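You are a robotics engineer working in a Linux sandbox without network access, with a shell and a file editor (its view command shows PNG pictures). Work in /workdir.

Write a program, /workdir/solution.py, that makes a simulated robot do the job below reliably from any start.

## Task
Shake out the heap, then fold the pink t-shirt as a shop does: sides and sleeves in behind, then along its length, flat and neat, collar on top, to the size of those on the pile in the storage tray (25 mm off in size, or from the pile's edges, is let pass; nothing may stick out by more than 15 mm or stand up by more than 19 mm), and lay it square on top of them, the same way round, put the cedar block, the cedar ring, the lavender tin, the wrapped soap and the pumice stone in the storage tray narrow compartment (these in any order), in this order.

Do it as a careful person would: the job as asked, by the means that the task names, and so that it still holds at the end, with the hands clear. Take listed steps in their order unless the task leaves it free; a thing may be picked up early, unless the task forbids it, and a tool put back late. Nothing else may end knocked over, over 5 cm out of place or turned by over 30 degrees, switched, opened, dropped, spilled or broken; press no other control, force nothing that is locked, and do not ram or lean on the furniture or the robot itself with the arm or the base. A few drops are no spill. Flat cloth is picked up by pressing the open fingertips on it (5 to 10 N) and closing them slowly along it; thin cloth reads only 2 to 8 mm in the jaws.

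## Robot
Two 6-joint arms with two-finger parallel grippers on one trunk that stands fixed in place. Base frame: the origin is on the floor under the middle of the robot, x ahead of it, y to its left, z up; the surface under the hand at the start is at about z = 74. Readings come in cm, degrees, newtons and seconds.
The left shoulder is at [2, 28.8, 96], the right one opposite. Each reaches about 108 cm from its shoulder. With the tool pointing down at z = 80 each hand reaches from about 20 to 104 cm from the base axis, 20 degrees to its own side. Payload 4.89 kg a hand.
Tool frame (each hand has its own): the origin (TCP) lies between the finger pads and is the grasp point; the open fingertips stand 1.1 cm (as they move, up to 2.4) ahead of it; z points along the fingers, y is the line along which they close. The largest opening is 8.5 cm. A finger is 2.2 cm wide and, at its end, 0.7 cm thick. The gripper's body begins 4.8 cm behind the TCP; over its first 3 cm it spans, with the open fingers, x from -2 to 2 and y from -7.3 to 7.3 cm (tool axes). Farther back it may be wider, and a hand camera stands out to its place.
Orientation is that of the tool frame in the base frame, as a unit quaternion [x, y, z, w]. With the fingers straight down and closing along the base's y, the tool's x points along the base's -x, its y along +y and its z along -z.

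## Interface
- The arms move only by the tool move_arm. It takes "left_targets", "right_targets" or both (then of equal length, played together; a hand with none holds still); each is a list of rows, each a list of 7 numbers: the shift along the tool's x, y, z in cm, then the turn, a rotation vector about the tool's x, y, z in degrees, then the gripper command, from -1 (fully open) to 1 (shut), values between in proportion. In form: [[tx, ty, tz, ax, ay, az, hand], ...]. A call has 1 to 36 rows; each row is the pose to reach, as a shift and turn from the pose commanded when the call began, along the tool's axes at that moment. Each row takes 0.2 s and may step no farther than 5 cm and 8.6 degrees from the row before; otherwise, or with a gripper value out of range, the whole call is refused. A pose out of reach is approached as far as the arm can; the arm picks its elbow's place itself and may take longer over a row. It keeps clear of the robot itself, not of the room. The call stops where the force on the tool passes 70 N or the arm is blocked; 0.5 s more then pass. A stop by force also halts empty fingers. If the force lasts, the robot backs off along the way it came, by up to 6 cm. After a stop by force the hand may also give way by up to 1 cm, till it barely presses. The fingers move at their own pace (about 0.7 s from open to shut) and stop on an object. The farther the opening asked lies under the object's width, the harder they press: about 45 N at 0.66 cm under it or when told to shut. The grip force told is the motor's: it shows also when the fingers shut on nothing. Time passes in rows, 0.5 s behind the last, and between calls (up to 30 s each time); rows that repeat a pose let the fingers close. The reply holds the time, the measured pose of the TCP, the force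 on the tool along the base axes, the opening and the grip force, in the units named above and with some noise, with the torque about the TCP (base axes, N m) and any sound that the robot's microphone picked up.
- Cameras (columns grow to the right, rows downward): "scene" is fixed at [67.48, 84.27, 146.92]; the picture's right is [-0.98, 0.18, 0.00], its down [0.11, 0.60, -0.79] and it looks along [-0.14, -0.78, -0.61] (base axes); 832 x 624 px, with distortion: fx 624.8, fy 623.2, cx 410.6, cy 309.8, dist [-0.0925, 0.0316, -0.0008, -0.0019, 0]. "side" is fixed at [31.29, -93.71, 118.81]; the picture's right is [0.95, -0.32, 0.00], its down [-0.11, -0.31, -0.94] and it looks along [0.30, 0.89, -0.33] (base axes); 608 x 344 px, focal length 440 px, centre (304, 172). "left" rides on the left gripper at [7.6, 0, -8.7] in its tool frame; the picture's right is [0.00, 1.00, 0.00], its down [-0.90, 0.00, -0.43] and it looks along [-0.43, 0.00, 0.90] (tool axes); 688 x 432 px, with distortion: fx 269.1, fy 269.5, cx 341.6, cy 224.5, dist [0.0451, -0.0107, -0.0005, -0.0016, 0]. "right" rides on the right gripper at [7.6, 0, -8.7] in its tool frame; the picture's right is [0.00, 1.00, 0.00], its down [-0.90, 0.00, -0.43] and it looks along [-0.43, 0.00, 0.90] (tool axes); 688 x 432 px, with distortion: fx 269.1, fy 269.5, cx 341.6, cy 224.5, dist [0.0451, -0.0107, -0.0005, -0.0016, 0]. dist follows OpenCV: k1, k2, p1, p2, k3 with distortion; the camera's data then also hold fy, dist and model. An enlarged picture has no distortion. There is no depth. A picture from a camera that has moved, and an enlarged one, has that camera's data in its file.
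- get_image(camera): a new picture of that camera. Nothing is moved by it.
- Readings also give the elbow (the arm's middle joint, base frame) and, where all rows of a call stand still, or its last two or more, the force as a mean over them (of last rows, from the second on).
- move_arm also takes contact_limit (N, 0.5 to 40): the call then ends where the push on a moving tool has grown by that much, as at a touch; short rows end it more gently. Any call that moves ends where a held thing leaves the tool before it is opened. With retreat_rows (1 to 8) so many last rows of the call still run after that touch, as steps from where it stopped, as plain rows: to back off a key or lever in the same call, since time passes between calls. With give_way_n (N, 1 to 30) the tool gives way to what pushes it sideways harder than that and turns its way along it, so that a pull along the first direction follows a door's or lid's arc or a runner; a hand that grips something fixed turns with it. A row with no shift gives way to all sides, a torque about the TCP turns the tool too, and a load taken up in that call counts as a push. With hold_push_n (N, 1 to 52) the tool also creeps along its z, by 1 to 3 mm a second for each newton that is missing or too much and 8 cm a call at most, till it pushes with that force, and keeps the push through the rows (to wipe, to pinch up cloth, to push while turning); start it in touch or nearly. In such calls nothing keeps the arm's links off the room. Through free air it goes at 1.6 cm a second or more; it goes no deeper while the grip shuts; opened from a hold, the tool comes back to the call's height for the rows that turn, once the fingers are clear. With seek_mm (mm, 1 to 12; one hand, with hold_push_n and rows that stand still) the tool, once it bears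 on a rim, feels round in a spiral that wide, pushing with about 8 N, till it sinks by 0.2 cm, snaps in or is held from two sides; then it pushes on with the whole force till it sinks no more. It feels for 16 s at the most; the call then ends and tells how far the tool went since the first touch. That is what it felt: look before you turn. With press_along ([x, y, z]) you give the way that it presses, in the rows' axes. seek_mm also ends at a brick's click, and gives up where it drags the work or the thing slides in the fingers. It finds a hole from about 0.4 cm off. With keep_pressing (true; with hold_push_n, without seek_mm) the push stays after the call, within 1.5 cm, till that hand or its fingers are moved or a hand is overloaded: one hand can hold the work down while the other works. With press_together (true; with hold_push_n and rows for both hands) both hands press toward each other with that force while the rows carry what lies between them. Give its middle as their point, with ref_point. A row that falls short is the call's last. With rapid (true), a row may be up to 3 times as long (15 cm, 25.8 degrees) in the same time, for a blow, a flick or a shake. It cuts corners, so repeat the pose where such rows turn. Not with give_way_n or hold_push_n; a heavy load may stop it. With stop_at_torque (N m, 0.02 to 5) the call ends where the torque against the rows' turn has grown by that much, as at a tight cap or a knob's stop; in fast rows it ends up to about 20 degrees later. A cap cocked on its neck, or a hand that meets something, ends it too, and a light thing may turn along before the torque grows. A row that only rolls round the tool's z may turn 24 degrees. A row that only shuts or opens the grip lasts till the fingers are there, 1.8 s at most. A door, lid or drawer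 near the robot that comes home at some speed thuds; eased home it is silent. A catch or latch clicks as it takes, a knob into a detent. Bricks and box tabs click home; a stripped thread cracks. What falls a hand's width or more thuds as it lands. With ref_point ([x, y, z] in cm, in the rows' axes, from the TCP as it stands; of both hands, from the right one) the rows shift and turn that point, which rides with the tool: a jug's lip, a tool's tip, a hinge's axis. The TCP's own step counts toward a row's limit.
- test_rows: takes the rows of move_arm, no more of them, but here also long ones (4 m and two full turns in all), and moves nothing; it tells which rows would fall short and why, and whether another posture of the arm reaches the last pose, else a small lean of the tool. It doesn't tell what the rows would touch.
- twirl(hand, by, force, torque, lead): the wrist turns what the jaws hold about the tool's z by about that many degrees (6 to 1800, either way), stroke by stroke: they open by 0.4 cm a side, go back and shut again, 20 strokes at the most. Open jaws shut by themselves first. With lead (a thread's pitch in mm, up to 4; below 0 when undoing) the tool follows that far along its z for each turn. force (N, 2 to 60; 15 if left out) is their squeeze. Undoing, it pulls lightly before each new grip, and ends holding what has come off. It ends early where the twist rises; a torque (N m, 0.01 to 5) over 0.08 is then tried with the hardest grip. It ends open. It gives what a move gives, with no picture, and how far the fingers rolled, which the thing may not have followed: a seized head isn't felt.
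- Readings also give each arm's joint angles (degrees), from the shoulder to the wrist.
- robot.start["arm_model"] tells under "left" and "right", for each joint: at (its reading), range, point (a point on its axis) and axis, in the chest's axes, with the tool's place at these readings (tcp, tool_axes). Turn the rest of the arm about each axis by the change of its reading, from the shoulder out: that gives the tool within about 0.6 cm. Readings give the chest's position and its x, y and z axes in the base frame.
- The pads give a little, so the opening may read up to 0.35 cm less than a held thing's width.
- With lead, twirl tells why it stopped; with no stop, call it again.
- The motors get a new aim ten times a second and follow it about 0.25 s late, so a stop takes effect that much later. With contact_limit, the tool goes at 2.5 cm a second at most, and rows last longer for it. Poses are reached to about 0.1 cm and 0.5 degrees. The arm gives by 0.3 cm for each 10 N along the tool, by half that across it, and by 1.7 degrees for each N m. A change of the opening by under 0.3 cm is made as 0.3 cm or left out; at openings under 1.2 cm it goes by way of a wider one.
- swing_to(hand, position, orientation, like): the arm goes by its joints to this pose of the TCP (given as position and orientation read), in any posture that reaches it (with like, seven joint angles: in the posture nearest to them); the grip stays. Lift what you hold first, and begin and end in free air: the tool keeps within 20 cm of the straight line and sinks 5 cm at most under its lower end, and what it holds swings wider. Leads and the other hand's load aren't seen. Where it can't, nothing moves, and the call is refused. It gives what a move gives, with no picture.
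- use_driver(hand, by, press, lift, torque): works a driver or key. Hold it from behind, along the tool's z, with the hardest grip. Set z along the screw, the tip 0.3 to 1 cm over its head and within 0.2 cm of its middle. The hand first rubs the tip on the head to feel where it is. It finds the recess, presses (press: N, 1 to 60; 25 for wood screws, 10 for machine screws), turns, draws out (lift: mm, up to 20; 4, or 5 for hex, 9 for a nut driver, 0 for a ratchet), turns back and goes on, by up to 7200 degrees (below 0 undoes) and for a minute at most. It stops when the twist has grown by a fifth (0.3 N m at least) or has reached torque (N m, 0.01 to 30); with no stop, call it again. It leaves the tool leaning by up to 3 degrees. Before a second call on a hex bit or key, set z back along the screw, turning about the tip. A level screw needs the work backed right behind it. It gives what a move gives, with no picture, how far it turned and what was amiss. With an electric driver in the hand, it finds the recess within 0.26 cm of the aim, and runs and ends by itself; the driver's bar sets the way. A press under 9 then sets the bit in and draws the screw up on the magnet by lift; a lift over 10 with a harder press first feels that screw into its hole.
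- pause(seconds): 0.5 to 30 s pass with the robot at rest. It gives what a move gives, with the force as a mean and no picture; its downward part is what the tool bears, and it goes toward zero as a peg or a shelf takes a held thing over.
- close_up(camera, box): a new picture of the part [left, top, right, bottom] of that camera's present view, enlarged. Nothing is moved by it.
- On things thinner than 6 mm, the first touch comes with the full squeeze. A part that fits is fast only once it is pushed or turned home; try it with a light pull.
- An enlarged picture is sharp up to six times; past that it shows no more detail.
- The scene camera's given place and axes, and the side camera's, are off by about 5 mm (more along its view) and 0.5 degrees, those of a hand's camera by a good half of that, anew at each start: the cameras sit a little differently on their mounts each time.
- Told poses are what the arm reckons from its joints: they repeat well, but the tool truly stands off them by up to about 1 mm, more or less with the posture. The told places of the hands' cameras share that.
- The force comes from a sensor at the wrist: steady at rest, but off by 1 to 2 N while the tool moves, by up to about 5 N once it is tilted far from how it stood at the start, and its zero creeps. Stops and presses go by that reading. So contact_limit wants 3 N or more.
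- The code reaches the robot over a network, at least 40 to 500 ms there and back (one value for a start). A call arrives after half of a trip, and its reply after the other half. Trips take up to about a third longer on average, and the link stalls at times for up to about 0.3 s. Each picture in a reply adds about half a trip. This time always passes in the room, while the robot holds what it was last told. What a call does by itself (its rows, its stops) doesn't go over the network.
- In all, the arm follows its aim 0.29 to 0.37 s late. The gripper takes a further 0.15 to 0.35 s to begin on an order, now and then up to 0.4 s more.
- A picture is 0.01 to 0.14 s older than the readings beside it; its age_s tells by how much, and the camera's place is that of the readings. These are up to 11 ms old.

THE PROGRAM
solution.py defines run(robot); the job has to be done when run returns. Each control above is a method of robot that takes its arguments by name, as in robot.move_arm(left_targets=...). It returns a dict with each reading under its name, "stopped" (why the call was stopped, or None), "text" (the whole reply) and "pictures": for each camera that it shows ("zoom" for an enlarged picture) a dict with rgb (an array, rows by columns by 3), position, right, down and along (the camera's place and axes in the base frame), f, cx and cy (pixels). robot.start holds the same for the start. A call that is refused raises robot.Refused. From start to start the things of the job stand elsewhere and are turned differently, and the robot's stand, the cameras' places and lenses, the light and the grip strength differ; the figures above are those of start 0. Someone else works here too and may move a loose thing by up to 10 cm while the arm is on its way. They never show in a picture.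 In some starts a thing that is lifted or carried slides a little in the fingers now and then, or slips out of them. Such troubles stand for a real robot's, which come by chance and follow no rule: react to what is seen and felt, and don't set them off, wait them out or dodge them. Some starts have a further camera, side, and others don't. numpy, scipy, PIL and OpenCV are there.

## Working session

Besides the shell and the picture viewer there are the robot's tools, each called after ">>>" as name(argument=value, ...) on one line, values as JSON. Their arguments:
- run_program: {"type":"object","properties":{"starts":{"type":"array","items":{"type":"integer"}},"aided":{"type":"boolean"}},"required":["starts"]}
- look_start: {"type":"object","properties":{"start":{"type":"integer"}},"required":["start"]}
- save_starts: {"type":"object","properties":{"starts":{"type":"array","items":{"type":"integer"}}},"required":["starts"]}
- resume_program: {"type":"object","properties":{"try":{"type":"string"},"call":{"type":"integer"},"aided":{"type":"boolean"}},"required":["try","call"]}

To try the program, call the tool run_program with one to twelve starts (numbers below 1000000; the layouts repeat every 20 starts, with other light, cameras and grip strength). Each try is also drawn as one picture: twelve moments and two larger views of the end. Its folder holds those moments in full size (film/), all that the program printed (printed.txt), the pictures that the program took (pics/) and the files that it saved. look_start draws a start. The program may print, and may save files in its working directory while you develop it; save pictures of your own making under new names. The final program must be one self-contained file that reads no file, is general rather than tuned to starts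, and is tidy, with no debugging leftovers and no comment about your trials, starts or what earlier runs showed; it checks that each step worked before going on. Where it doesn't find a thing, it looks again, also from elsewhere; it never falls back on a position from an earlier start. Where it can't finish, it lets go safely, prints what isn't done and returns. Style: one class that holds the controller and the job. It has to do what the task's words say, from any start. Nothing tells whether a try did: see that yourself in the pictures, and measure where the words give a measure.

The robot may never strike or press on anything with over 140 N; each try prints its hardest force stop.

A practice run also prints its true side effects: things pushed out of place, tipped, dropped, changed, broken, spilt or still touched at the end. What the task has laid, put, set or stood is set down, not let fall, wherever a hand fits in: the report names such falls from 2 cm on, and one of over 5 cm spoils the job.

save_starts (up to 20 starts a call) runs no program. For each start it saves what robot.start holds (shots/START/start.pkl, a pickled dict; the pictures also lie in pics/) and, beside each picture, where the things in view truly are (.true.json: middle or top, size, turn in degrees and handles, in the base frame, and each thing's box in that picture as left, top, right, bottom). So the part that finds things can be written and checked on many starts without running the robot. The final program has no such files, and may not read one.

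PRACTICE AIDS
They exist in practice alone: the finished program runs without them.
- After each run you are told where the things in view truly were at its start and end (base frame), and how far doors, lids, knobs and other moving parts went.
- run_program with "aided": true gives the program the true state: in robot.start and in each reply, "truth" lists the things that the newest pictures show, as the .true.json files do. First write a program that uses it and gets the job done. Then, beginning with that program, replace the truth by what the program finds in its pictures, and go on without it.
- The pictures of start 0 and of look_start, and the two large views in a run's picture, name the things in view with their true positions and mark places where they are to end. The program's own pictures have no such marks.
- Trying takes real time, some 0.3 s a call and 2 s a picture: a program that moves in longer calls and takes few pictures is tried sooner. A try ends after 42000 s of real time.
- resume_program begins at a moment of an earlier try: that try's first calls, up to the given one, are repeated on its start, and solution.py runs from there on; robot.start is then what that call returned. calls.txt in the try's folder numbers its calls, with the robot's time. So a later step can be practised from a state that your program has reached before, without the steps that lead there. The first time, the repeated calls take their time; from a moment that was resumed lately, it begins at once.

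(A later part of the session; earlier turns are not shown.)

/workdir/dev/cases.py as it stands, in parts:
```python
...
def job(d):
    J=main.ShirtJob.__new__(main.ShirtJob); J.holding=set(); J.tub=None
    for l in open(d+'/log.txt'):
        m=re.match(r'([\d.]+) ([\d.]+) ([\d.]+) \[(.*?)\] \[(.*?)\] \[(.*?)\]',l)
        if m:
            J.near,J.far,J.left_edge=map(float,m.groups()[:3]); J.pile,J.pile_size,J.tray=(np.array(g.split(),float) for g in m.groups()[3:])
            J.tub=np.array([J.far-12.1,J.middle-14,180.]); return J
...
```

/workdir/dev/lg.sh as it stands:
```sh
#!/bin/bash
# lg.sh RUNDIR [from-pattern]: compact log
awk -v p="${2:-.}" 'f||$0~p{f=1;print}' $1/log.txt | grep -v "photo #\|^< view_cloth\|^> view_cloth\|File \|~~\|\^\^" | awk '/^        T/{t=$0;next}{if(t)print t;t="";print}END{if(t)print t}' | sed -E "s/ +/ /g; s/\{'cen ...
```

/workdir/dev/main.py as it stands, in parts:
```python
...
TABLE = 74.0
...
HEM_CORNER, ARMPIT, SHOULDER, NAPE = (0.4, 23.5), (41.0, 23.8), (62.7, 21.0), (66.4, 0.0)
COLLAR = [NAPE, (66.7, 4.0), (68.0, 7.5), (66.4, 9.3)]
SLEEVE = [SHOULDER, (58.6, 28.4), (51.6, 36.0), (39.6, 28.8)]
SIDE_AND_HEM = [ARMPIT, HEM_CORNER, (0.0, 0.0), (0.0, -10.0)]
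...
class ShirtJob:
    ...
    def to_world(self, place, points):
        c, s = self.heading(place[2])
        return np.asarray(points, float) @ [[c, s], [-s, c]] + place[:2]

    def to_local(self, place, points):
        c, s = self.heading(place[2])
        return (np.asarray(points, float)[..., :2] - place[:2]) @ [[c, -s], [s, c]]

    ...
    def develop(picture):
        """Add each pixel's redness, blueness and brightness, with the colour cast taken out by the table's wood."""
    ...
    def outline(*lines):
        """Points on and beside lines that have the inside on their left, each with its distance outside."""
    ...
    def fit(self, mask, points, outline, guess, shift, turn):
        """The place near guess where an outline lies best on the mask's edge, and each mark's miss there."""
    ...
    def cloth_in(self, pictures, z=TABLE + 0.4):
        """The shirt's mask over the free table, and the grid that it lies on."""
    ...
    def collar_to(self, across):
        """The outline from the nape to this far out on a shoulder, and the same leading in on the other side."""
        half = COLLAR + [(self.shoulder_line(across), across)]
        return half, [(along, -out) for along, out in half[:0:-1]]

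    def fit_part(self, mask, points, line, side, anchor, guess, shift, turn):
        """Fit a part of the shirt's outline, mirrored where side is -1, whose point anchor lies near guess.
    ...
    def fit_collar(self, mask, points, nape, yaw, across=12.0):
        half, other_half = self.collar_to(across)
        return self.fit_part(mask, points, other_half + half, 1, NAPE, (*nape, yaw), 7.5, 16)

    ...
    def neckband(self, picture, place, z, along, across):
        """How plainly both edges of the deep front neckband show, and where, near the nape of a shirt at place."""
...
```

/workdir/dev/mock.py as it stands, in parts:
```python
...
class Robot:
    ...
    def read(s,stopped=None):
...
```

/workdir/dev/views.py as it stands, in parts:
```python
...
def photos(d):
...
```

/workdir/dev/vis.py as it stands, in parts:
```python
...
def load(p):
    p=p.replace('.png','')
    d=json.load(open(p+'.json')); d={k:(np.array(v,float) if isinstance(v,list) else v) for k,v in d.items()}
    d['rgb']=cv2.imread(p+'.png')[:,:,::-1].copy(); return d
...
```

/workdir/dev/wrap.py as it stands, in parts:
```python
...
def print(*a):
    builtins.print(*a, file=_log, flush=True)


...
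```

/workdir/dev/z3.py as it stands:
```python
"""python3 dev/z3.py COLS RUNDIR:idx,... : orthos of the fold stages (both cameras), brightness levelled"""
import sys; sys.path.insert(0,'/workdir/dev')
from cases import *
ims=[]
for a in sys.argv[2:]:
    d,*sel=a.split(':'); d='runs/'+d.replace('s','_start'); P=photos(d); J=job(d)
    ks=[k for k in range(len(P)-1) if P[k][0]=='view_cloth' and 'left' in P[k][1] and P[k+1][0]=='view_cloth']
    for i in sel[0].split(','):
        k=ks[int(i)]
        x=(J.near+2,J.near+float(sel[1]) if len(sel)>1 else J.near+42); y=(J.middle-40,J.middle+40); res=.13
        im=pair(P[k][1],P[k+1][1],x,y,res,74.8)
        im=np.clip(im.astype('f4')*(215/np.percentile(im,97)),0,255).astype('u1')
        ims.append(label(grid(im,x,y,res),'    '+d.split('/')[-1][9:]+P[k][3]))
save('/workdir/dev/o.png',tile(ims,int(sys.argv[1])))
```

View /workdir/dev/o1.png

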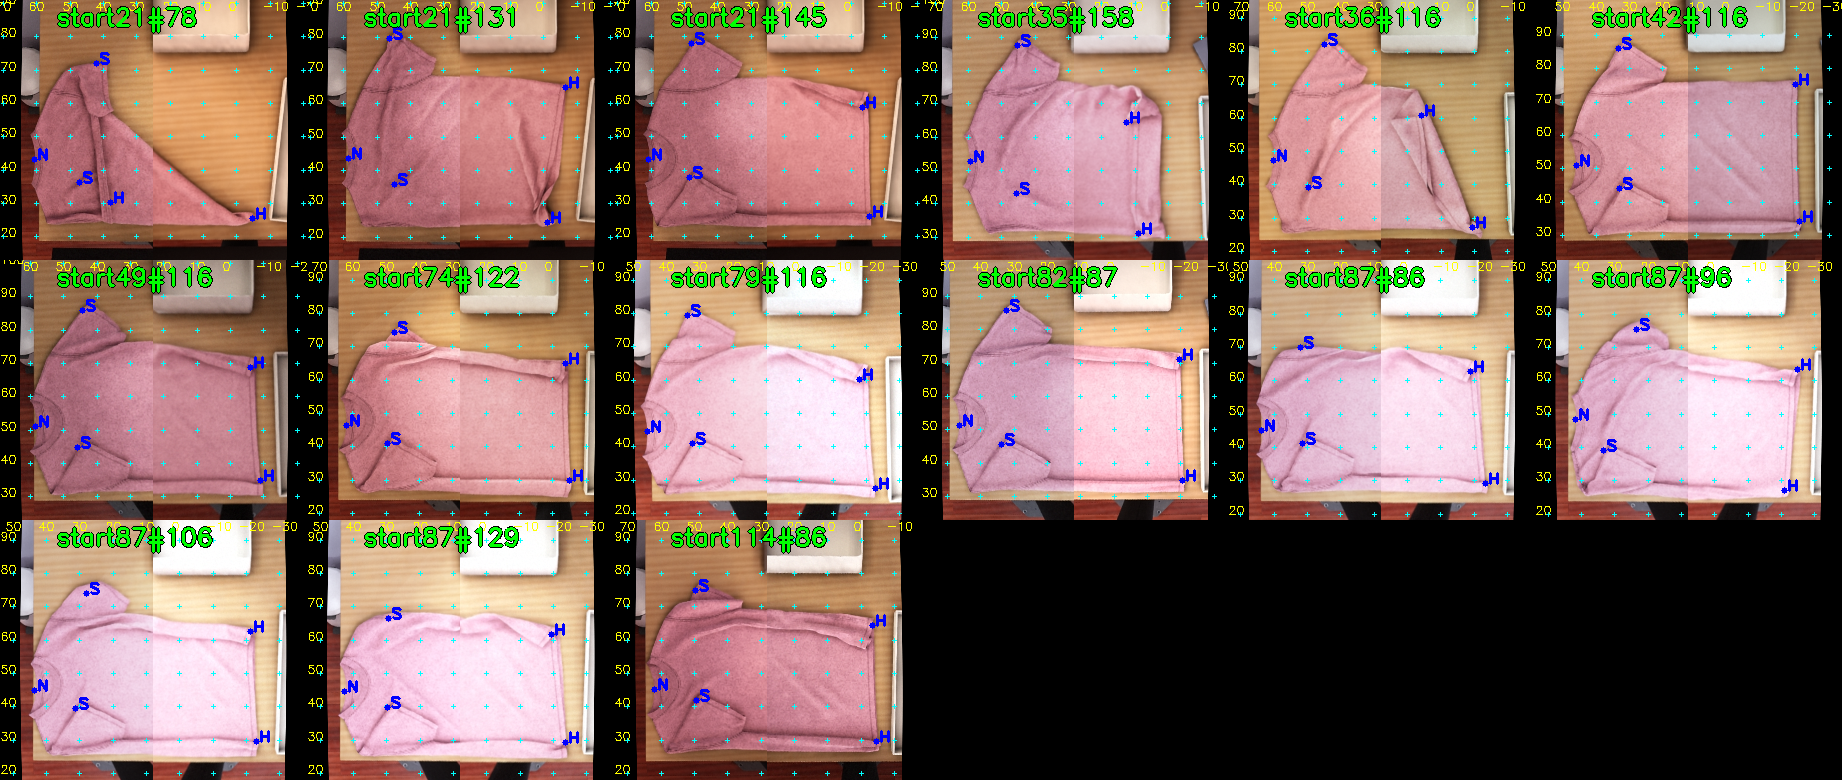

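View /workdir/dev/o2.png

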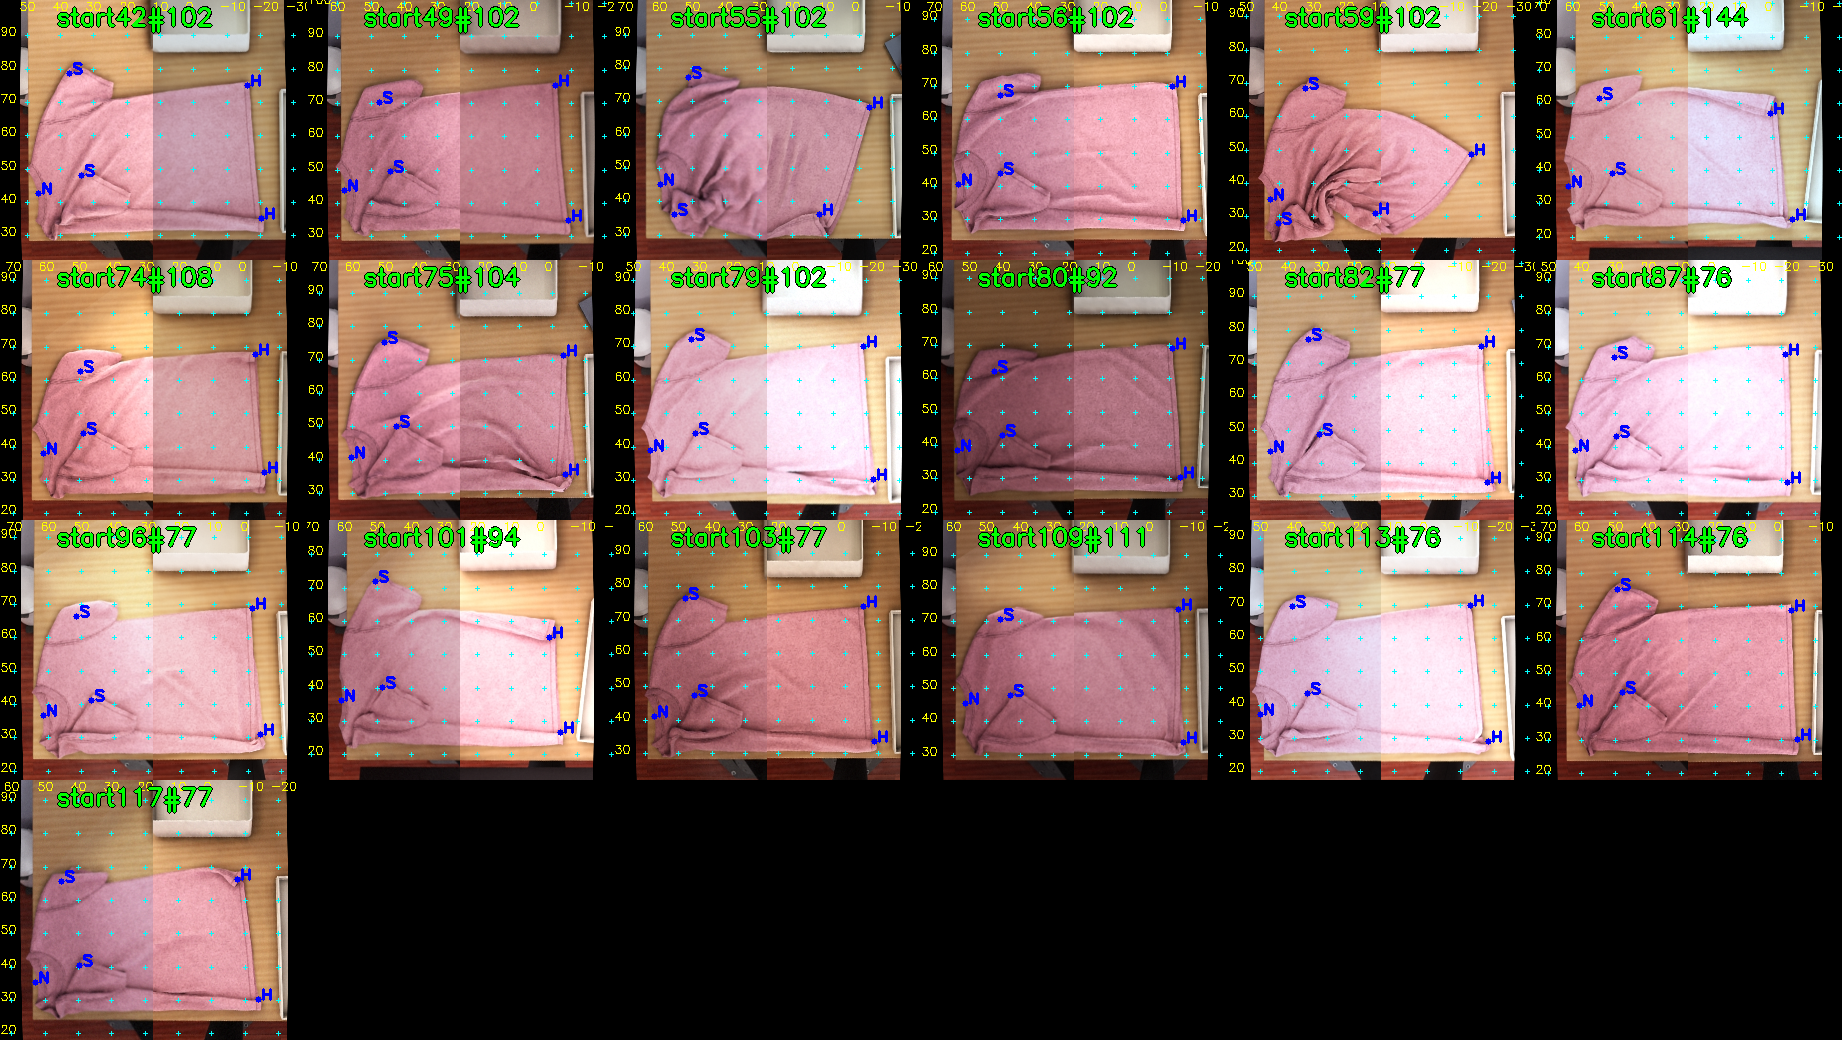

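View /workdir/dev/o3.png

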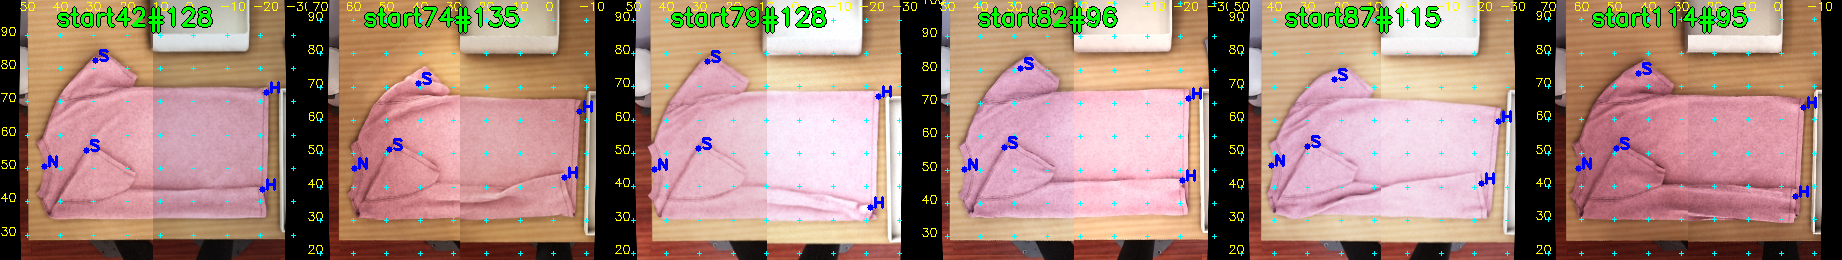

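```bash
cd /workdir; cat dev/cases.py | head -40; cat > dev/t22.py <<'E'
"""spread matching on all views after lays"""
from cases import *
from main import *
import pickle,os
def pic(J,p): return dict(J.develop({a:b for a,b in load(p).items() if not isinstance(b,str)}),shut=False)
def collect():
    out=[]
    for d in sorted(glob.glob('runs/01[2-9]_*')+glob.glob('runs/02*')):
        try: L=open(d+'/log.txt').read().split('\n')
        except: continue
        last=None; tags=[]
        for l in L:
            if l.startswith('> lay_flat'): last='first' if 'left_yaw' in l else 'turn'
            elif l.startswith('> fold_first'): last='fold'
            elif l.startswith(('> lay_diag','> fold_second','> let_go','> fold_hem')): last='diag' if 'diag' in l else None
            elif l.startswith('> view_cloth'): tags.append(last); last=None
        P=photos(d); ks=[k for k in range(len(P)-1) if P[k][0]=='view_cloth' and 'left' in P[k][1] and P[k+1][0]=='view_cloth']
        out+=[(t,d,P[k][3],P[k][1],P[k+1][1],P[k+1][2]) for t,k in zip(tags,ks) if t]
    return out
def get(kinds):
    for t,d,n,a,b,T in collect():
        if t in kinds:
            J=job(d); pics=[pic(J,a),pic(J,b)]; mask,points=J.cloth_in(pics)
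            yield t,d[-3:].strip('t')+n,J,pics,mask,points,T
if __name__=='__main__':
  for t,name,J,pics,mask,points,T in get(sys.argv[1:]):
    cloth=points[mask]; nape=cloth[cloth[:,1]>cloth[:,1].max()-3].mean(0)
    line=J.collar_to(13.0)[1]+COLLAR+SLEEVE+SIDE_AND_HEM
    whole,miss=J.fit_part(mask,points,line,-1,NAPE,(*nape,90.0),9,16)
    H=T[:2][T[:2,0].argmax()]
    collar,cm=J.fit_collar(mask,points,J.to_world(whole,NAPE),whole[2])
    print(f"{t:5} {name:8} area {mask.sum()/16:.0f} miss {miss:.2f} yaw {whole[2]:.0f} H {np.round(J.to_local(whole,H),1)} z{H[2]:.1f} N {np.round(J.to_local(whole,T[4]),1)} | collar {cm:.2f} yaw {collar[2]:.0f} N {np.round(J.to_local(collar,T[4]),1)} apart {np.linalg.norm(whole[:2]-collar[:2]):.1f} neck {max(J.neckband(pics[0],p,TABLE+.4,(-1.6,1.7),(-1.6,1.7))[0] for p in (whole,collar)):.3f}")
E
PYTHONPATH=$PYTHONPATH:dev python3 dev/t22.py first turn fold 2>&1 | sort -s -k1,1 | head -70
```

```text
"""all view_cloth pairs of given runs as (name, job, pictures, truth)"""
import sys,re,glob,pickle; sys.path.insert(0,'/workdir/dev')
from views import *
import main
def job(d):
    J=main.ShirtJob.__new__(main.ShirtJob); J.holding=set(); J.tub=None
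    for l in open(d+'/log.txt'):
        m=re.match(r'([\d.]+) ([\d.]+) ([\d.]+) \[(.*?)\] \[(.*?)\] \[(.*?)\]',l)
        if m:
            J.near,J.far,J.left_edge=map(float,m.groups()[:3]); J.pile,J.pile_size,J.tray=(np.array(g.split(),float) for g in m.groups()[3:])
            J.tub=np.array([J.far-12.1,J.middle-14,180.]); return J
def cases(dirs):
    for d in dirs:
        J=job(d) or job('runs/009_'+d.split('_')[-1]); P=photos(d)
        for k in range(len(P)-1):
            if P[k][0]=='view_cloth' and 'left' in P[k][1] and P[k+1][0]=='view_cloth':
                pics={h:dict(J.develop({a:b for a,b in load(P[k+i][1]).items() if not isinstance(b,str)}),shut=False) for i,h in enumerate(('left','right'))}
                yield d.split('/')[-1].replace('_start','s')[1:]+P[k][3],J,pics,P[k+1][2]
def shirt_view(J,pic,place,l=(44,72),w=(-30,30),res=.15):
    G=J.grid(l,w,res)[::-1,::-1]; u,v,_=J.project(pic,J.to_world(place,G),74.4)
    return cv2.remap(pic['rgb'],u,v,cv2.INTER_LINEAR)
                                       ~~~^^^^^^^^^^^^^^
                              ^^^^^^^^^
                    ~~~^^^^^
    J=job(d); pics=[pic(J,a),pic(J,b)]; mask,points=J.cloth_in(pics)
    def pic(J,p): return dict(J.develop({a:b for a,b in load(p).items() if not isinstance(b,str)}),shut=False)
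    for t,name,J,pics,mask,points,T in get(sys.argv[1:]):
  File "/workdir/dev/t22.py", line 26, in <module>
  File "/workdir/dev/t22.py", line 23, in get
  File "/workdir/dev/t22.py", line 5, in pic
AttributeError: 'NoneType' object has no attribute 'develop'
Traceback (most recent call last):
```

```bash
cd /workdir; sed -i "s/J=job(d); pics=\[pic(J,a)/J=job(d)\n            if J is None: continue\n            pics=[pic(J,a)/" dev/t22.py; PYTHONPATH=$PYTHONPATH:dev python3 dev/t22.py first turn fold 2>&1 | sort -s -k1,1 | head -70
```

```text
first 42#102   area 2867 miss 0.38 yaw 98 H [ -0.5 -22.2] z74.2 N [66.2  1.4] | collar 0.23 yaw 101 N [66.1  0.2] apart 2.8 neck 0.010
first 49#102   area 2815 miss 0.69 yaw 97 H [ -0.1 -22.3] z74.2 N [66.6  1.1] | collar 0.19 yaw 97 N [66.6  0.2] apart 1.0 neck 0.010
first 55#102   area 2555 miss 1.53 yaw 102 H [  0.7 -11.3] z74.2 N [66.9 -2.3] | collar 0.26 yaw 99 N [66.8  0.7] apart 1.4 neck 0.048
first 56#102   area 2909 miss 0.75 yaw 93 H [  0.7 -21.9] z74.5 N [66.8  3.4] | collar 0.26 yaw 94 N [66.1  0.8] apart 2.5 neck 0.096
first 59#102   area 2048 miss 1.44 yaw 96 H [ 3.9 -6.7] z74.2 N [65.3  0.3] | collar 0.37 yaw 99 N [65.7  0.1] apart 3.2 neck 0.016
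first 61#144   area 2664 miss 1.47 yaw 86 H [  5.8 -17.7] z75.3 N [64.6  8.5] | collar 0.39 yaw 98 N [67.1  1.8] apart 7.7 neck 0.030
first 74#108   area 2711 miss 0.85 yaw 95 H [  0.  -22.2] z74.3 N [65.9  2.4] | collar 0.21 yaw 100 N [66.2  0.4] apart 4.0 neck 0.017
first 75#104   area 2719 miss 0.34 yaw 96 H [ -0.4 -22.3] z74.2 N [66.3  0.9] | collar 0.15 yaw 98 N [66.2 -0.8] apart 0.6 neck 0.099
first 79#102   area 2887 miss 0.56 yaw 97 H [ -0.8 -22.1] z74.2 N [66.5  0.8] | collar 0.15 yaw 97 N [66.1  0. ] apart 0.9 neck 0.008
first 80#92    area 2780 miss 0.85 yaw 95 H [ -0.1 -21.6] z74.2 N [66.8  2.7] | collar 0.26 yaw 95 N [66.3  0.7] apart 2.8 neck 0.083
first 82#77    area 2869 miss 0.43 yaw 97 H [ -0.2 -22.6] z74.6 N [66.3  1.5] | collar 0.20 yaw 100 N [66.3  0.6] apart 2.6 neck 0.012
first 87#76    area 2803 miss 0.84 yaw 99 H [  0.1 -19.2] z74.3 N [66.6 -0.4] | collar 0.38 yaw 102 N [66.6  0.3] apart 4.3 neck 0.009
first 96#77    area 2762 miss 0.60 yaw 97 H [ -0.5 -22.4] z74.2 N [65.7  2. ] | collar 0.18 yaw 99 N [66.   0.2] apart 1.2 neck 0.056
first 101#94   area 2733 miss 1.08 yaw 86 H [  3.3 -17.7] z75.7 N [64.1  5.9] | collar 0.28 yaw 90 N [66.5  0. ] apart 2.2 neck 0.011
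first 103#77   area 2751 miss 0.44 yaw 99 H [ -0.7 -22.3] z74.2 N [66.2  0.9] | collar 0.15 yaw 99 N [66.3 -0.5] apart 1.2 neck 0.075
first 109#111  area 2731 miss 0.99 yaw 95 H [ -0.2 -22.2] z74.2 N [66.  -0.1] | collar 0.25 yaw 96 N [66.1  0.3] apart 1.6 neck 0.011
first 113#76   area 2846 miss 0.46 yaw 98 H [ -0.5 -22.4] z74.2 N [66.7  1.1] | collar 0.15 yaw 98 N [66.5  0.3] apart 1.0 neck 0.037
first 114#76   area 2892 miss 0.53 yaw 95 H [ -0.4 -21.1] z74.2 N [65.5  1.3] | collar 0.23 yaw 97 N [65.9 -0.4] apart 0.7 neck 0.017
first 117#77   area 2690 miss 0.85 yaw 99 H [  1.9 -18.4] z75.6 N [66.6  2.5] | collar 0.15 yaw 102 N [66.9  0.8] apart 2.0 neck 0.049
fold  42#128   area 2764 miss 0.55 yaw 90 H [ -0.2 -21.8] z74.3 N [66.6 -0. ] | collar 0.18 yaw 90 N [66.  -0.6] apart 1.0 neck 0.009
fold  56#114   area 2795 miss 0.48 yaw 90 H [  0.1 -22.1] z74.2 N [67.4 -1. ] | collar 0.12 yaw 90 N [66.  -0.4] apart 1.4 neck 0.017
fold  74#135   area 2499 miss 0.76 yaw 88 H [ -0.3 -20.3] z74.2 N [66.7 -0.9] | collar 0.10 yaw 87 N [66.4 -0.6] apart 1.2 neck 0.014
fold  75#116   area 2715 miss 0.41 yaw 93 H [  0.  -22.6] z74.2 N [66.8 -0.5] | collar 0.18 yaw 93 N [66.2 -1. ] apart 0.6 neck 0.012
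fold  79#128   area 2697 miss 0.47 yaw 90 H [ -0.8 -21.7] z74.2 N [66.8 -0.3] | collar 0.08 yaw 91 N [66.2 -0.7] apart 0.6 neck 0.009
fold  80#101   area 2711 miss 0.47 yaw 92 H [ -0.3 -21.6] z74.2 N [66.9 -0.2] | collar 0.12 yaw 93 N [66.4 -0.6] apart 1.9 neck 0.014
fold  82#96    area 2651 miss 0.58 yaw 90 H [ -0.  -21.2] z74.2 N [67.1  0.2] | collar 0.07 yaw 90 N [66.3 -0.4] apart 1.3 neck 0.009
fold  87#115   area 2439 miss 0.68 yaw 87 H [ -0.4 -19. ] z74.2 N [66.7 -1.6] | collar 0.13 yaw 85 N [66.7 -1.3] apart 1.1 neck 0.008
fold  96#86    area 2734 miss 0.39 yaw 90 H [  0.1 -21.8] z74.2 N [66.3  0.6] | collar 0.20 yaw 91 N [66.1 -0.5] apart 0.4 neck 0.011
fold  103#86   area 2687 miss 0.44 yaw 93 H [ -0.1 -23.3] z74.7 N [66.6 -1.2] | collar 0.12 yaw 94 N [66.3 -0.7] apart 1.3 neck 0.019
fold  113#85   area 2712 miss 0.32 yaw 91 H [ -0.2 -23. ] z74.2 N [66.9 -0.4] | collar 0.12 yaw 92 N [66.5 -0.4] apart 1.0 neck 0.009
fold  114#95   area 2630 miss 0.59 yaw 89 H [ -0.4 -20.7] z74.2 N [66.5 -0.7] | collar 0.11 yaw 87 N [65.9 -0.6] apart 2.3 neck 0.017
fold  117#86   area 2683 miss 0.38 yaw 91 H [ -0.1 -22.1] z74.2 N [67.2 -0.3] | collar 0.09 yaw 92 N [67.  -0.3] apart 0.7 neck 0.011
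turn  21#78    area 1660 miss 1.87 yaw 99 H [45.   6.7] z74.2 N [65.5 -9.3] | collar 0.10 yaw 91 N [66.5  0.1] apart 0.3 neck 0.015
turn  21#131   area 2928 miss 0.77 yaw 89 H [  1.6 -21. ] z75.4 N [66.4  1.3] | collar 0.12 yaw 91 N [66.3  0.5] apart 0.8 neck 0.008
turn  21#145   area 3026 miss 0.53 yaw 89 H [  2.3 -15.6] z76.5 N [66.1  1.6] | collar 0.32 yaw 92 N [66.6  1. ] apart 3.9 neck 0.075
turn  35#158   area 2685 miss 1.15 yaw 88 H [ 19.6 -12.3] z75.5 N [65.9  1.1] | collar 0.09 yaw 90 N [65.9  0.4] apart 2.2 neck 0.012
turn  36#116   area 2399 miss 1.30 yaw 86 H [ 22.8 -15.6] z76.3 N [66.1  0.8] | collar 0.13 yaw 88 N [66.1  0.4] apart 1.1 neck 0.011
turn  42#116   area 3153 miss 0.33 yaw 91 H [  0.3 -22.3] z74.2 N [66.2  1.2] | collar 0.24 yaw 89 N [65.9 -0.2] apart 3.5 neck 0.087
turn  49#116   area 3041 miss 0.62 yaw 89 H [  2.  -17.9] z75.5 N [66.1  1.6] | collar 0.21 yaw 90 N [66.5 -0. ] apart 0.6 neck 0.065
turn  74#122   area 2851 miss 0.96 yaw 86 H [  1.8 -22. ] z75.6 N [66.2  0.7] | collar 0.17 yaw 88 N [66.2  0.6] apart 2.2 neck 0.079
turn  79#116   area 2980 miss 0.68 yaw 91 H [  2.6 -13.5] z76.7 N [66.4  0.6] | collar 0.15 yaw 92 N [66.1  0. ] apart 0.3 neck 0.062
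turn  82#87    area 3054 miss 0.31 yaw 88 H [  0.9 -20.5] z75.7 N [66.2  1.8] | collar 0.20 yaw 88 N [66.1  0.3] apart 0.8 neck 0.061
turn  87#86    area 2760 miss 1.13 yaw 91 H [  3.  -16.6] z75.3 N [66.1 -0.6] | collar 0.32 yaw 93 N [66.7  1.5] apart 4.4 neck 0.060
turn  87#96    area 2877 miss 0.62 yaw 84 H [  1.4 -22.6] z76.4 N [66.  -0.6] | collar 0.18 yaw 87 N [66.5 -0.6] apart 3.4 neck 0.005
turn  87#106   area 2845 miss 0.58 yaw 86 H [  2.7 -21.8] z76.1 N [66.   0.6] | collar 0.22 yaw 89 N [66.7  0.9] apart 3.7 neck 0.046
turn  87#129   area 2715 miss 1.30 yaw 86 H [  5.1 -19.5] z75.4 N [65.9  1.5] | collar 0.25 yaw 90 N [66.6  1.3] apart 4.4 neck 0.071
turn  114#86   area 2876 miss 0.81 yaw 89 H [  1.  -19.8] z75.3 N [65.8  0.6] | collar 0.28 yaw 93 N [66.   0.6] apart 5.1 neck 0.057
```

```bash
cd /workdir; cat > dev/t23.py <<'E'
from t22 import *
for t,name,J,pics,mask,points,T in get(sys.argv[1:]):
    cloth=points[mask]; nape=cloth[cloth[:,1]>cloth[:,1].max()-3].mean(0)
    lines=[J.collar_to(13.0)[1]+J.collar_to(19.0)[0],[(32,23.7),HEM_CORNER,(0,0),(0,-10)]]
    place,misses=J.fit(mask,points,J.outline(*[((np.array(l)-NAPE)*(1,-1))[::-1] for l in lines]),np.array([*nape,92.]),12,16)
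    place[:2]=J.to_world(place,(-NAPE[0],0)); whole=place; miss=np.minimum(np.abs(misses),3).mean()
    H=T[:2][T[:2,0].argmax()]
    collar,cm=J.fit_collar(mask,points,J.to_world(whole,NAPE),whole[2])
    print(f"{t:5} {name:8} area {mask.sum()/16:.0f} miss {miss:.2f} yaw {whole[2]:.0f} H {np.round(J.to_local(whole,H),1)} z{H[2]:.1f} N {np.round(J.to_local(whole,T[4]),1)} | collar {cm:.2f} yaw {collar[2]:.0f} N {np.round(J.to_local(collar,T[4]),1)} apart {np.linalg.norm(whole[:2]-collar[:2]):.1f}")
E
PYTHONPATH=$PYTHONPATH:dev python3 dev/t23.py first turn diag 2>&1 | sort -s -k1,1 | awk '$1!="diag" || $6<1.2' | head -70
```

```text
first 42#102   area 2867 miss 0.34 yaw 98 H [ -0.9 -22. ] z74.2 N [65.9  1.4] | collar 0.23 yaw 99 N [66.  -0.6] apart 0.8
first 49#102   area 2815 miss 0.35 yaw 97 H [ -0.1 -22.4] z74.2 N [66.5  1.4] | collar 0.19 yaw 97 N [66.6  0.2] apart 0.8
first 55#102   area 2555 miss 1.31 yaw 75 H [  0.4 -22.5] z74.2 N [55.2 15.8] | collar 0.37 yaw 82 N [64.9 13.8] apart 9.4
first 56#102   area 2909 miss 0.35 yaw 92 H [  1.2 -22.1] z74.5 N [66.7  4.6] | collar 0.36 yaw 81 N [64.7 13.1] apart 4.5
first 59#102   area 2048 miss 1.89 yaw 96 H [ 3.7 -7.5] z74.2 N [65.1 -0.1] | collar 0.38 yaw 97 N [65.8 -0.7] apart 1.0
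first 61#144   area 2664 miss 1.15 yaw 84 H [  6.4 -18. ] z75.3 N [64.5  9.6] | collar 0.33 yaw 83 N [64.4 17.2] apart 5.5
first 74#108   area 2711 miss 0.31 yaw 94 H [  0.  -22.2] z74.3 N [65.8  2.6] | collar 0.21 yaw 100 N [66.2  0.4] apart 4.0
first 75#104   area 2719 miss 0.26 yaw 95 H [  0.1 -22.6] z74.2 N [66.1  2.7] | collar 0.15 yaw 99 N [66.1 -0.4] apart 2.3
first 79#102   area 2887 miss 0.34 yaw 96 H [ -0.7 -22.1] z74.2 N [66.2  2. ] | collar 0.15 yaw 97 N [66.1  0. ] apart 0.9
first 80#92    area 2780 miss 0.28 yaw 94 H [  0.3 -21.8] z74.2 N [66.8  3.5] | collar 0.26 yaw 95 N [66.3  0.7] apart 2.6
first 82#77    area 2869 miss 0.25 yaw 95 H [  0.2 -22.9] z74.6 N [66.1  3. ] | collar 0.20 yaw 100 N [66.3  0.6] apart 2.8
first 87#76    area 2803 miss 0.57 yaw 96 H [  0.5 -20. ] z74.3 N [66.2  1.9] | collar 0.38 yaw 102 N [66.6  0.3] apart 5.1
first 96#77    area 2762 miss 0.32 yaw 96 H [ -0.5 -22.7] z74.2 N [65.1  3.2] | collar 0.18 yaw 99 N [66.   0.2] apart 1.6
first 101#94   area 2733 miss 0.93 yaw 84 H [  5. -18.] z75.7 N [65.4  6.8] | collar 0.28 yaw 90 N [66.5  0. ] apart 0.8
first 103#77   area 2751 miss 0.41 yaw 96 H [ -0.1 -23. ] z74.2 N [65.7  3.3] | collar 0.15 yaw 99 N [66.3 -0.5] apart 0.7
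first 109#111  area 2731 miss 0.42 yaw 94 H [  0.  -22.4] z74.2 N [65.8  0.8] | collar 0.25 yaw 96 N [66.1  0.3] apart 1.8
first 113#76   area 2846 miss 0.26 yaw 97 H [  0.2 -22.6] z74.2 N [66.7  2.8] | collar 0.15 yaw 99 N [66.5  0.2] apart 0.3
first 114#76   area 2892 miss 0.38 yaw 93 H [  0.  -21.5] z74.2 N [65.   3.4] | collar 0.23 yaw 97 N [65.9 -0.5] apart 0.9
first 117#77   area 2690 miss 0.52 yaw 97 H [  2.  -18.7] z75.6 N [66.   4.2] | collar 0.15 yaw 102 N [66.9  0.8] apart 2.5
turn  21#78    area 1660 miss 2.01 yaw 89 H [43.7 12.9] z74.2 N [66.5  0.5] | collar 0.10 yaw 91 N [66.5  0.1] apart 1.1
turn  21#131   area 2928 miss 0.94 yaw 85 H [  0.5 -22.3] z75.4 N [63.4  4.8] | collar 0.12 yaw 91 N [66.3  0.5] apart 3.4
turn  21#145   area 3026 miss 0.68 yaw 89 H [  2.1 -15. ] z76.5 N [66.1  1.3] | collar 0.30 yaw 90 N [66.5  0.6] apart 0.7
turn  35#158   area 2685 miss 1.50 yaw 88 H [ 19.4 -12.4] z75.5 N [65.9  0.4] | collar 0.09 yaw 90 N [65.9  0.5] apart 2.0
turn  36#116   area 2399 miss 1.71 yaw 87 H [ 22.5 -15.5] z76.3 N [66.1  0.1] | collar 0.12 yaw 87 N [66.1  0.1] apart 0.6
turn  42#116   area 3153 miss 0.28 yaw 90 H [  0.5 -22.4] z74.2 N [66.2  1.9] | collar 0.24 yaw 89 N [65.9 -0.2] apart 3.3
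turn  49#116   area 3041 miss 0.75 yaw 91 H [  1.5 -16.3] z75.5 N [66.3  0.8] | collar 0.21 yaw 90 N [66.5  0. ] apart 1.1
turn  74#122   area 2851 miss 0.44 yaw 86 H [  1.9 -22.4] z75.6 N [66.2  0.4] | collar 0.17 yaw 89 N [66.2  0.6] apart 3.0
turn  79#116   area 2980 miss 0.83 yaw 90 H [  2.7 -13.8] z76.7 N [66.3  1.2] | collar 0.15 yaw 92 N [66.1  0. ] apart 0.4
turn  82#87    area 3054 miss 0.32 yaw 88 H [  0.7 -20.3] z75.7 N [66.2  1.4] | collar 0.20 yaw 90 N [66.2  0.8] apart 1.4
turn  87#86    area 2760 miss 0.76 yaw 92 H [  2.9 -16.1] z75.3 N [66.1 -0.5] | collar 0.32 yaw 93 N [66.6  1.4] apart 3.6
turn  87#96    area 2877 miss 0.30 yaw 83 H [  1.6 -22.7] z76.4 N [66.  -0.1] | collar 0.18 yaw 87 N [66.5 -0.6] apart 3.5
turn  87#106   area 2845 miss 0.54 yaw 87 H [  2.3 -21.5] z76.1 N [66.2 -0.9] | collar 0.22 yaw 89 N [66.6  1. ] apart 3.9
turn  87#129   area 2715 miss 0.87 yaw 88 H [  4.6 -18.2] z75.4 N [66.2  0.6] | collar 0.25 yaw 90 N [66.7  1.3] apart 2.8
turn  114#86   area 2876 miss 0.37 yaw 90 H [  0.9 -19.6] z75.3 N [66.  -0.2] | collar 0.27 yaw 90 N [66.  -0.2] apart 0.4
```

```bash
cd /workdir; for s in 017_start80 017_start82 017_start96 016_start75 016_start79 018_start103 018_start113 018_start117; do echo == $s; dev/lg.sh runs/$s "> lay_on_pile" | grep -A12 "> lay_on_pile" | grep "lay_on_pile\|< end_of\| n1 \|^ T" | head -5 | cut -c1-190; done; python3 dev/z3.py 4 017s80:-1 017s82:-1 017s96:-1 016s75:-1 016s79:-1 018s103:-1 018s113:-1 018s117:-1; python3 - <<'E'
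import cv2
im=cv2.imread('/workdir/dev/o.png'); print(im.shape)
E
```

```text
== 017_start80
> lay_on_pile ([41.5 17.4 95.9] [37.8 29.5] <(350, 381)> <(350, 381, 2)>) 
< end_of ([39.1 35.7 95.9] 11.4) 
 T ([45.3 23.5 78.2] [31.5 26.8 76.2] [49.8 21.4 74.8] [39.5 18.2 75.6] [43.7 35.0 74.2]) top_z: 78.9, lies_open: 0.29}
 T ([44.9 24.6 78.0] [31.3 26.4 75.4] [49.8 21.5 74.9] [39.5 18.2 75.6] [44.9 31.4 75.2]) top_z: 78.9, lies_open: 0.27}
 8383s c359.2 #136 n1 | l [51.1 29.0 74.4 5.9 -10.6 -11.2] F[-0.4 -0.9 4.9] w0.78 g13 | r [28.6 26.7 74.2 5.8 1.2 -10.7] F[0.4 -0.8 3.5] w0.0 g14 
== 017_start82
> lay_on_pile ([47.2 22.6 94.3] [38.4 30.5] <(350, 388)> <(350, 388, 2)>) 
< end_of ([46.4 40.0 94.3] 10.4) 
 T ([56.6 30.3 76.8] [40.1 30.4 75.8] [52.7 26.3 75.5] [44.6 23.0 76.5] [47.8 39.9 74.4]) top_z: 78.4, lies_open: 0.3}
 T ([56.3 30.5 76.9] [39.9 30.1 75.9] [52.6 26.2 75.5] [44.5 22.9 76.5] [47.7 35.1 74.8]) top_z: 78.9, lies_open: 0.27}
 10099s c370.1 #131 n1 | l [57.2 33.1 74.5 4.3 -10.9 -10.6] F[0.3 0.4 7.6] w0.75 g11 | r [36.6 31.4 74.3 4.6 0.7 -11.0] F[1.3 -0.4 8.1] w0.65 g28 
== 017_start96
> lay_on_pile ([42.5 17.8 93.2] [37.7 29.2] <(352, 379)> <(352, 379, 2)>) 
< end_of ([41.0 35.9 93.2] 11.1) 
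 T ([48.0 28.0 75.5] [35.6 28.2 76.1] [49.2 20.0 74.9] [36.7 19.8 75.8] [44.6 34.7 74.2]) top_z: 78.7, lies_open: 0.29}
 T ([48.0 27.7 75.5] [35.1 27.7 76.5] [49.1 20.0 74.9] [36.7 19.7 75.8] [44.7 31.2 75.7]) top_z: 78.7, lies_open: 0.26}
 8206s c308.4 #121 n1 | l [52.3 28.8 74.5 3.4 -11.2 -11.4] F[1.0 -0.7 4.4] w0.72 g20 | r [30.4 27.6 74.2 3.2 0.8 -10.5] F[0.0 0.6 5.5] w0.45 g4 
== 016_start75
> lay_on_pile ([47.9 21.1 95.6] [38.1 28.0] <(348, 384)> <(348, 384, 2)>) 
< end_of ([45.4 38.6 95.6] 11.6) 
 T ([53.2 33.3 75.0] [40.0 33.8 75.8] [55.9 24.5 75.0] [43.5 23.6 76.0] [47.7 38.1 74.2]) top_z: 78.3, lies_open: 0.29}
 T ([53.5 31.5 76.9] [40.1 31.3 77.9] [55.7 24.4 75.2] [43.6 23.4 76.1] [48.3 34.0 75.6]) top_z: 78.2, lies_open: 0.25}
 9097s c311.3 #148 n1 | l [57.8 31.9 74.7 5.4 -10.6 -11.2] F[-0.1 -1.5 9.5] w1.08 g19 | r [34.7 29.8 74.4 5.5 1.5 -10.6] F[-1.2 0.7 7.9] w0.68 g16 
== 016_start79
> lay_on_pile ([44.2 16.9 90.6] [37.1 29.8] <(348, 371)> <(348, 371, 2)>) 
< end_of ([44.0 33.2 90.6] 10.9) 
 T ([51.1 27.6 75.3] [33.1 26.6 74.8] [51.2 20.8 74.5] [38.5 16.9 75.6] [44.6 33.8 74.2]) top_z: 78.1, lies_open: 0.29}
 T ([51.0 25.9 76.7] [33.1 25.8 74.8] [51.1 20.9 74.6] [38.5 16.9 75.6] [44.6 28.7 75.1]) top_z: 78.4, lies_open: 0.25}
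 10761s c373.8 #160 n1 | l [55.0 25.6 74.8 0.6 -11.9 -11.0] F[-0.3 0.9 6.9] w0.95 g28 | r [33.3 25.5 74.7 0.5 0.3 -10.3] F[1.0 0.7 10.0] w0.81 g20 
== 018_start103
> lay_on_pile ([49.4 21.5 91.5] [36.6 28.8] <(346, 379)> <(346, 379, 2)>) 
< end_of ([48.9 37.7 91.5] 11.2) 
 T ([54.8 33.7 75.6] [43.3 32.7 76.6] [56.8 24.1 74.5] [50.8 27.2 75.3] [50.2 38.0 74.2]) top_z: 77.9, lies_open: 0.29}
 T ([55.4 30.5 78.4] [43.5 30.5 77.3] [56.7 24.0 74.5] [50.7 26.9 75.4] [50.3 33.3 75.0]) top_z: 78.7, lies_open: 0.25}
 9679s c300.3 #125 n1 | l [60.3 30.3 74.9 1.4 -11.8 -10.6] F[1.0 -0.2 7.6] w0.8 g22 | r [38.0 29.7 74.6 1.0 0.4 -10.7] F[-0.8 -0.4 8.2] w0.84 g32 
== 018_start113
> lay_on_pile ([44.3 16.3 91.7] [37.1 29.0] <(350, 371)> <(350, 371, 2)>) 
< end_of ([43.7 32.7 91.7] 12.0) 
 T ([49.4 28.3 74.6] [36.6 27.2 76.6] [50.6 19.5 75.2] [44.9 21.2 76.1] [44.6 33.5 74.2]) top_z: 78.1, lies_open: 0.3}
 T ([49.2 25.8 76.4] [36.8 25.4 77.6] [50.3 19.4 75.4] [44.8 21.1 76.1] [44.2 28.1 75.2]) top_z: 78.4, lies_open: 0.25}
 9232s c289.1 #124 n1 | l [55.7 25.2 74.7 1.4 -11.3 -11.2] F[-0.7 -3.0 16.1] w0.91 g40 | r [32.0 24.7 74.7 1.6 0.6 -10.9] F[2.2 0.6 8.3] w0.83 g40 
== 018_start117
> lay_on_pile ([44.3 17.5 88.5] [37.8 29.0] <(346, 381)> <(346, 381, 2)>) 
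< end_of ([44.5 33.4 88.5] 11.5) 
 T ([51.5 28.8 75.8] [39.4 28.9 75.1] [50.3 22.4 74.5] [39.7 22.7 75.3] [44.5 34.6 74.2]) top_z: 77.5, lies_open: 0.29}
 T ([51.2 26.5 77.4] [38.7 26.4 77.5] [50.2 22.2 74.5] [39.6 22.5 75.4] [44.4 28.8 75.3]) top_z: 78.1, lies_open: 0.24}
 10039s c318.2 #125 n1 | l [55.8 25.4 74.7 -1.7 -12.5 -10.9] F[1.1 1.6 10.3] w1.09 g26 | r [32.9 26.0 74.7 -1.7 -0.3 -10.6] F[1.3 0.4 9.8] w0.97 g21 
(616, 2464, 3)
```

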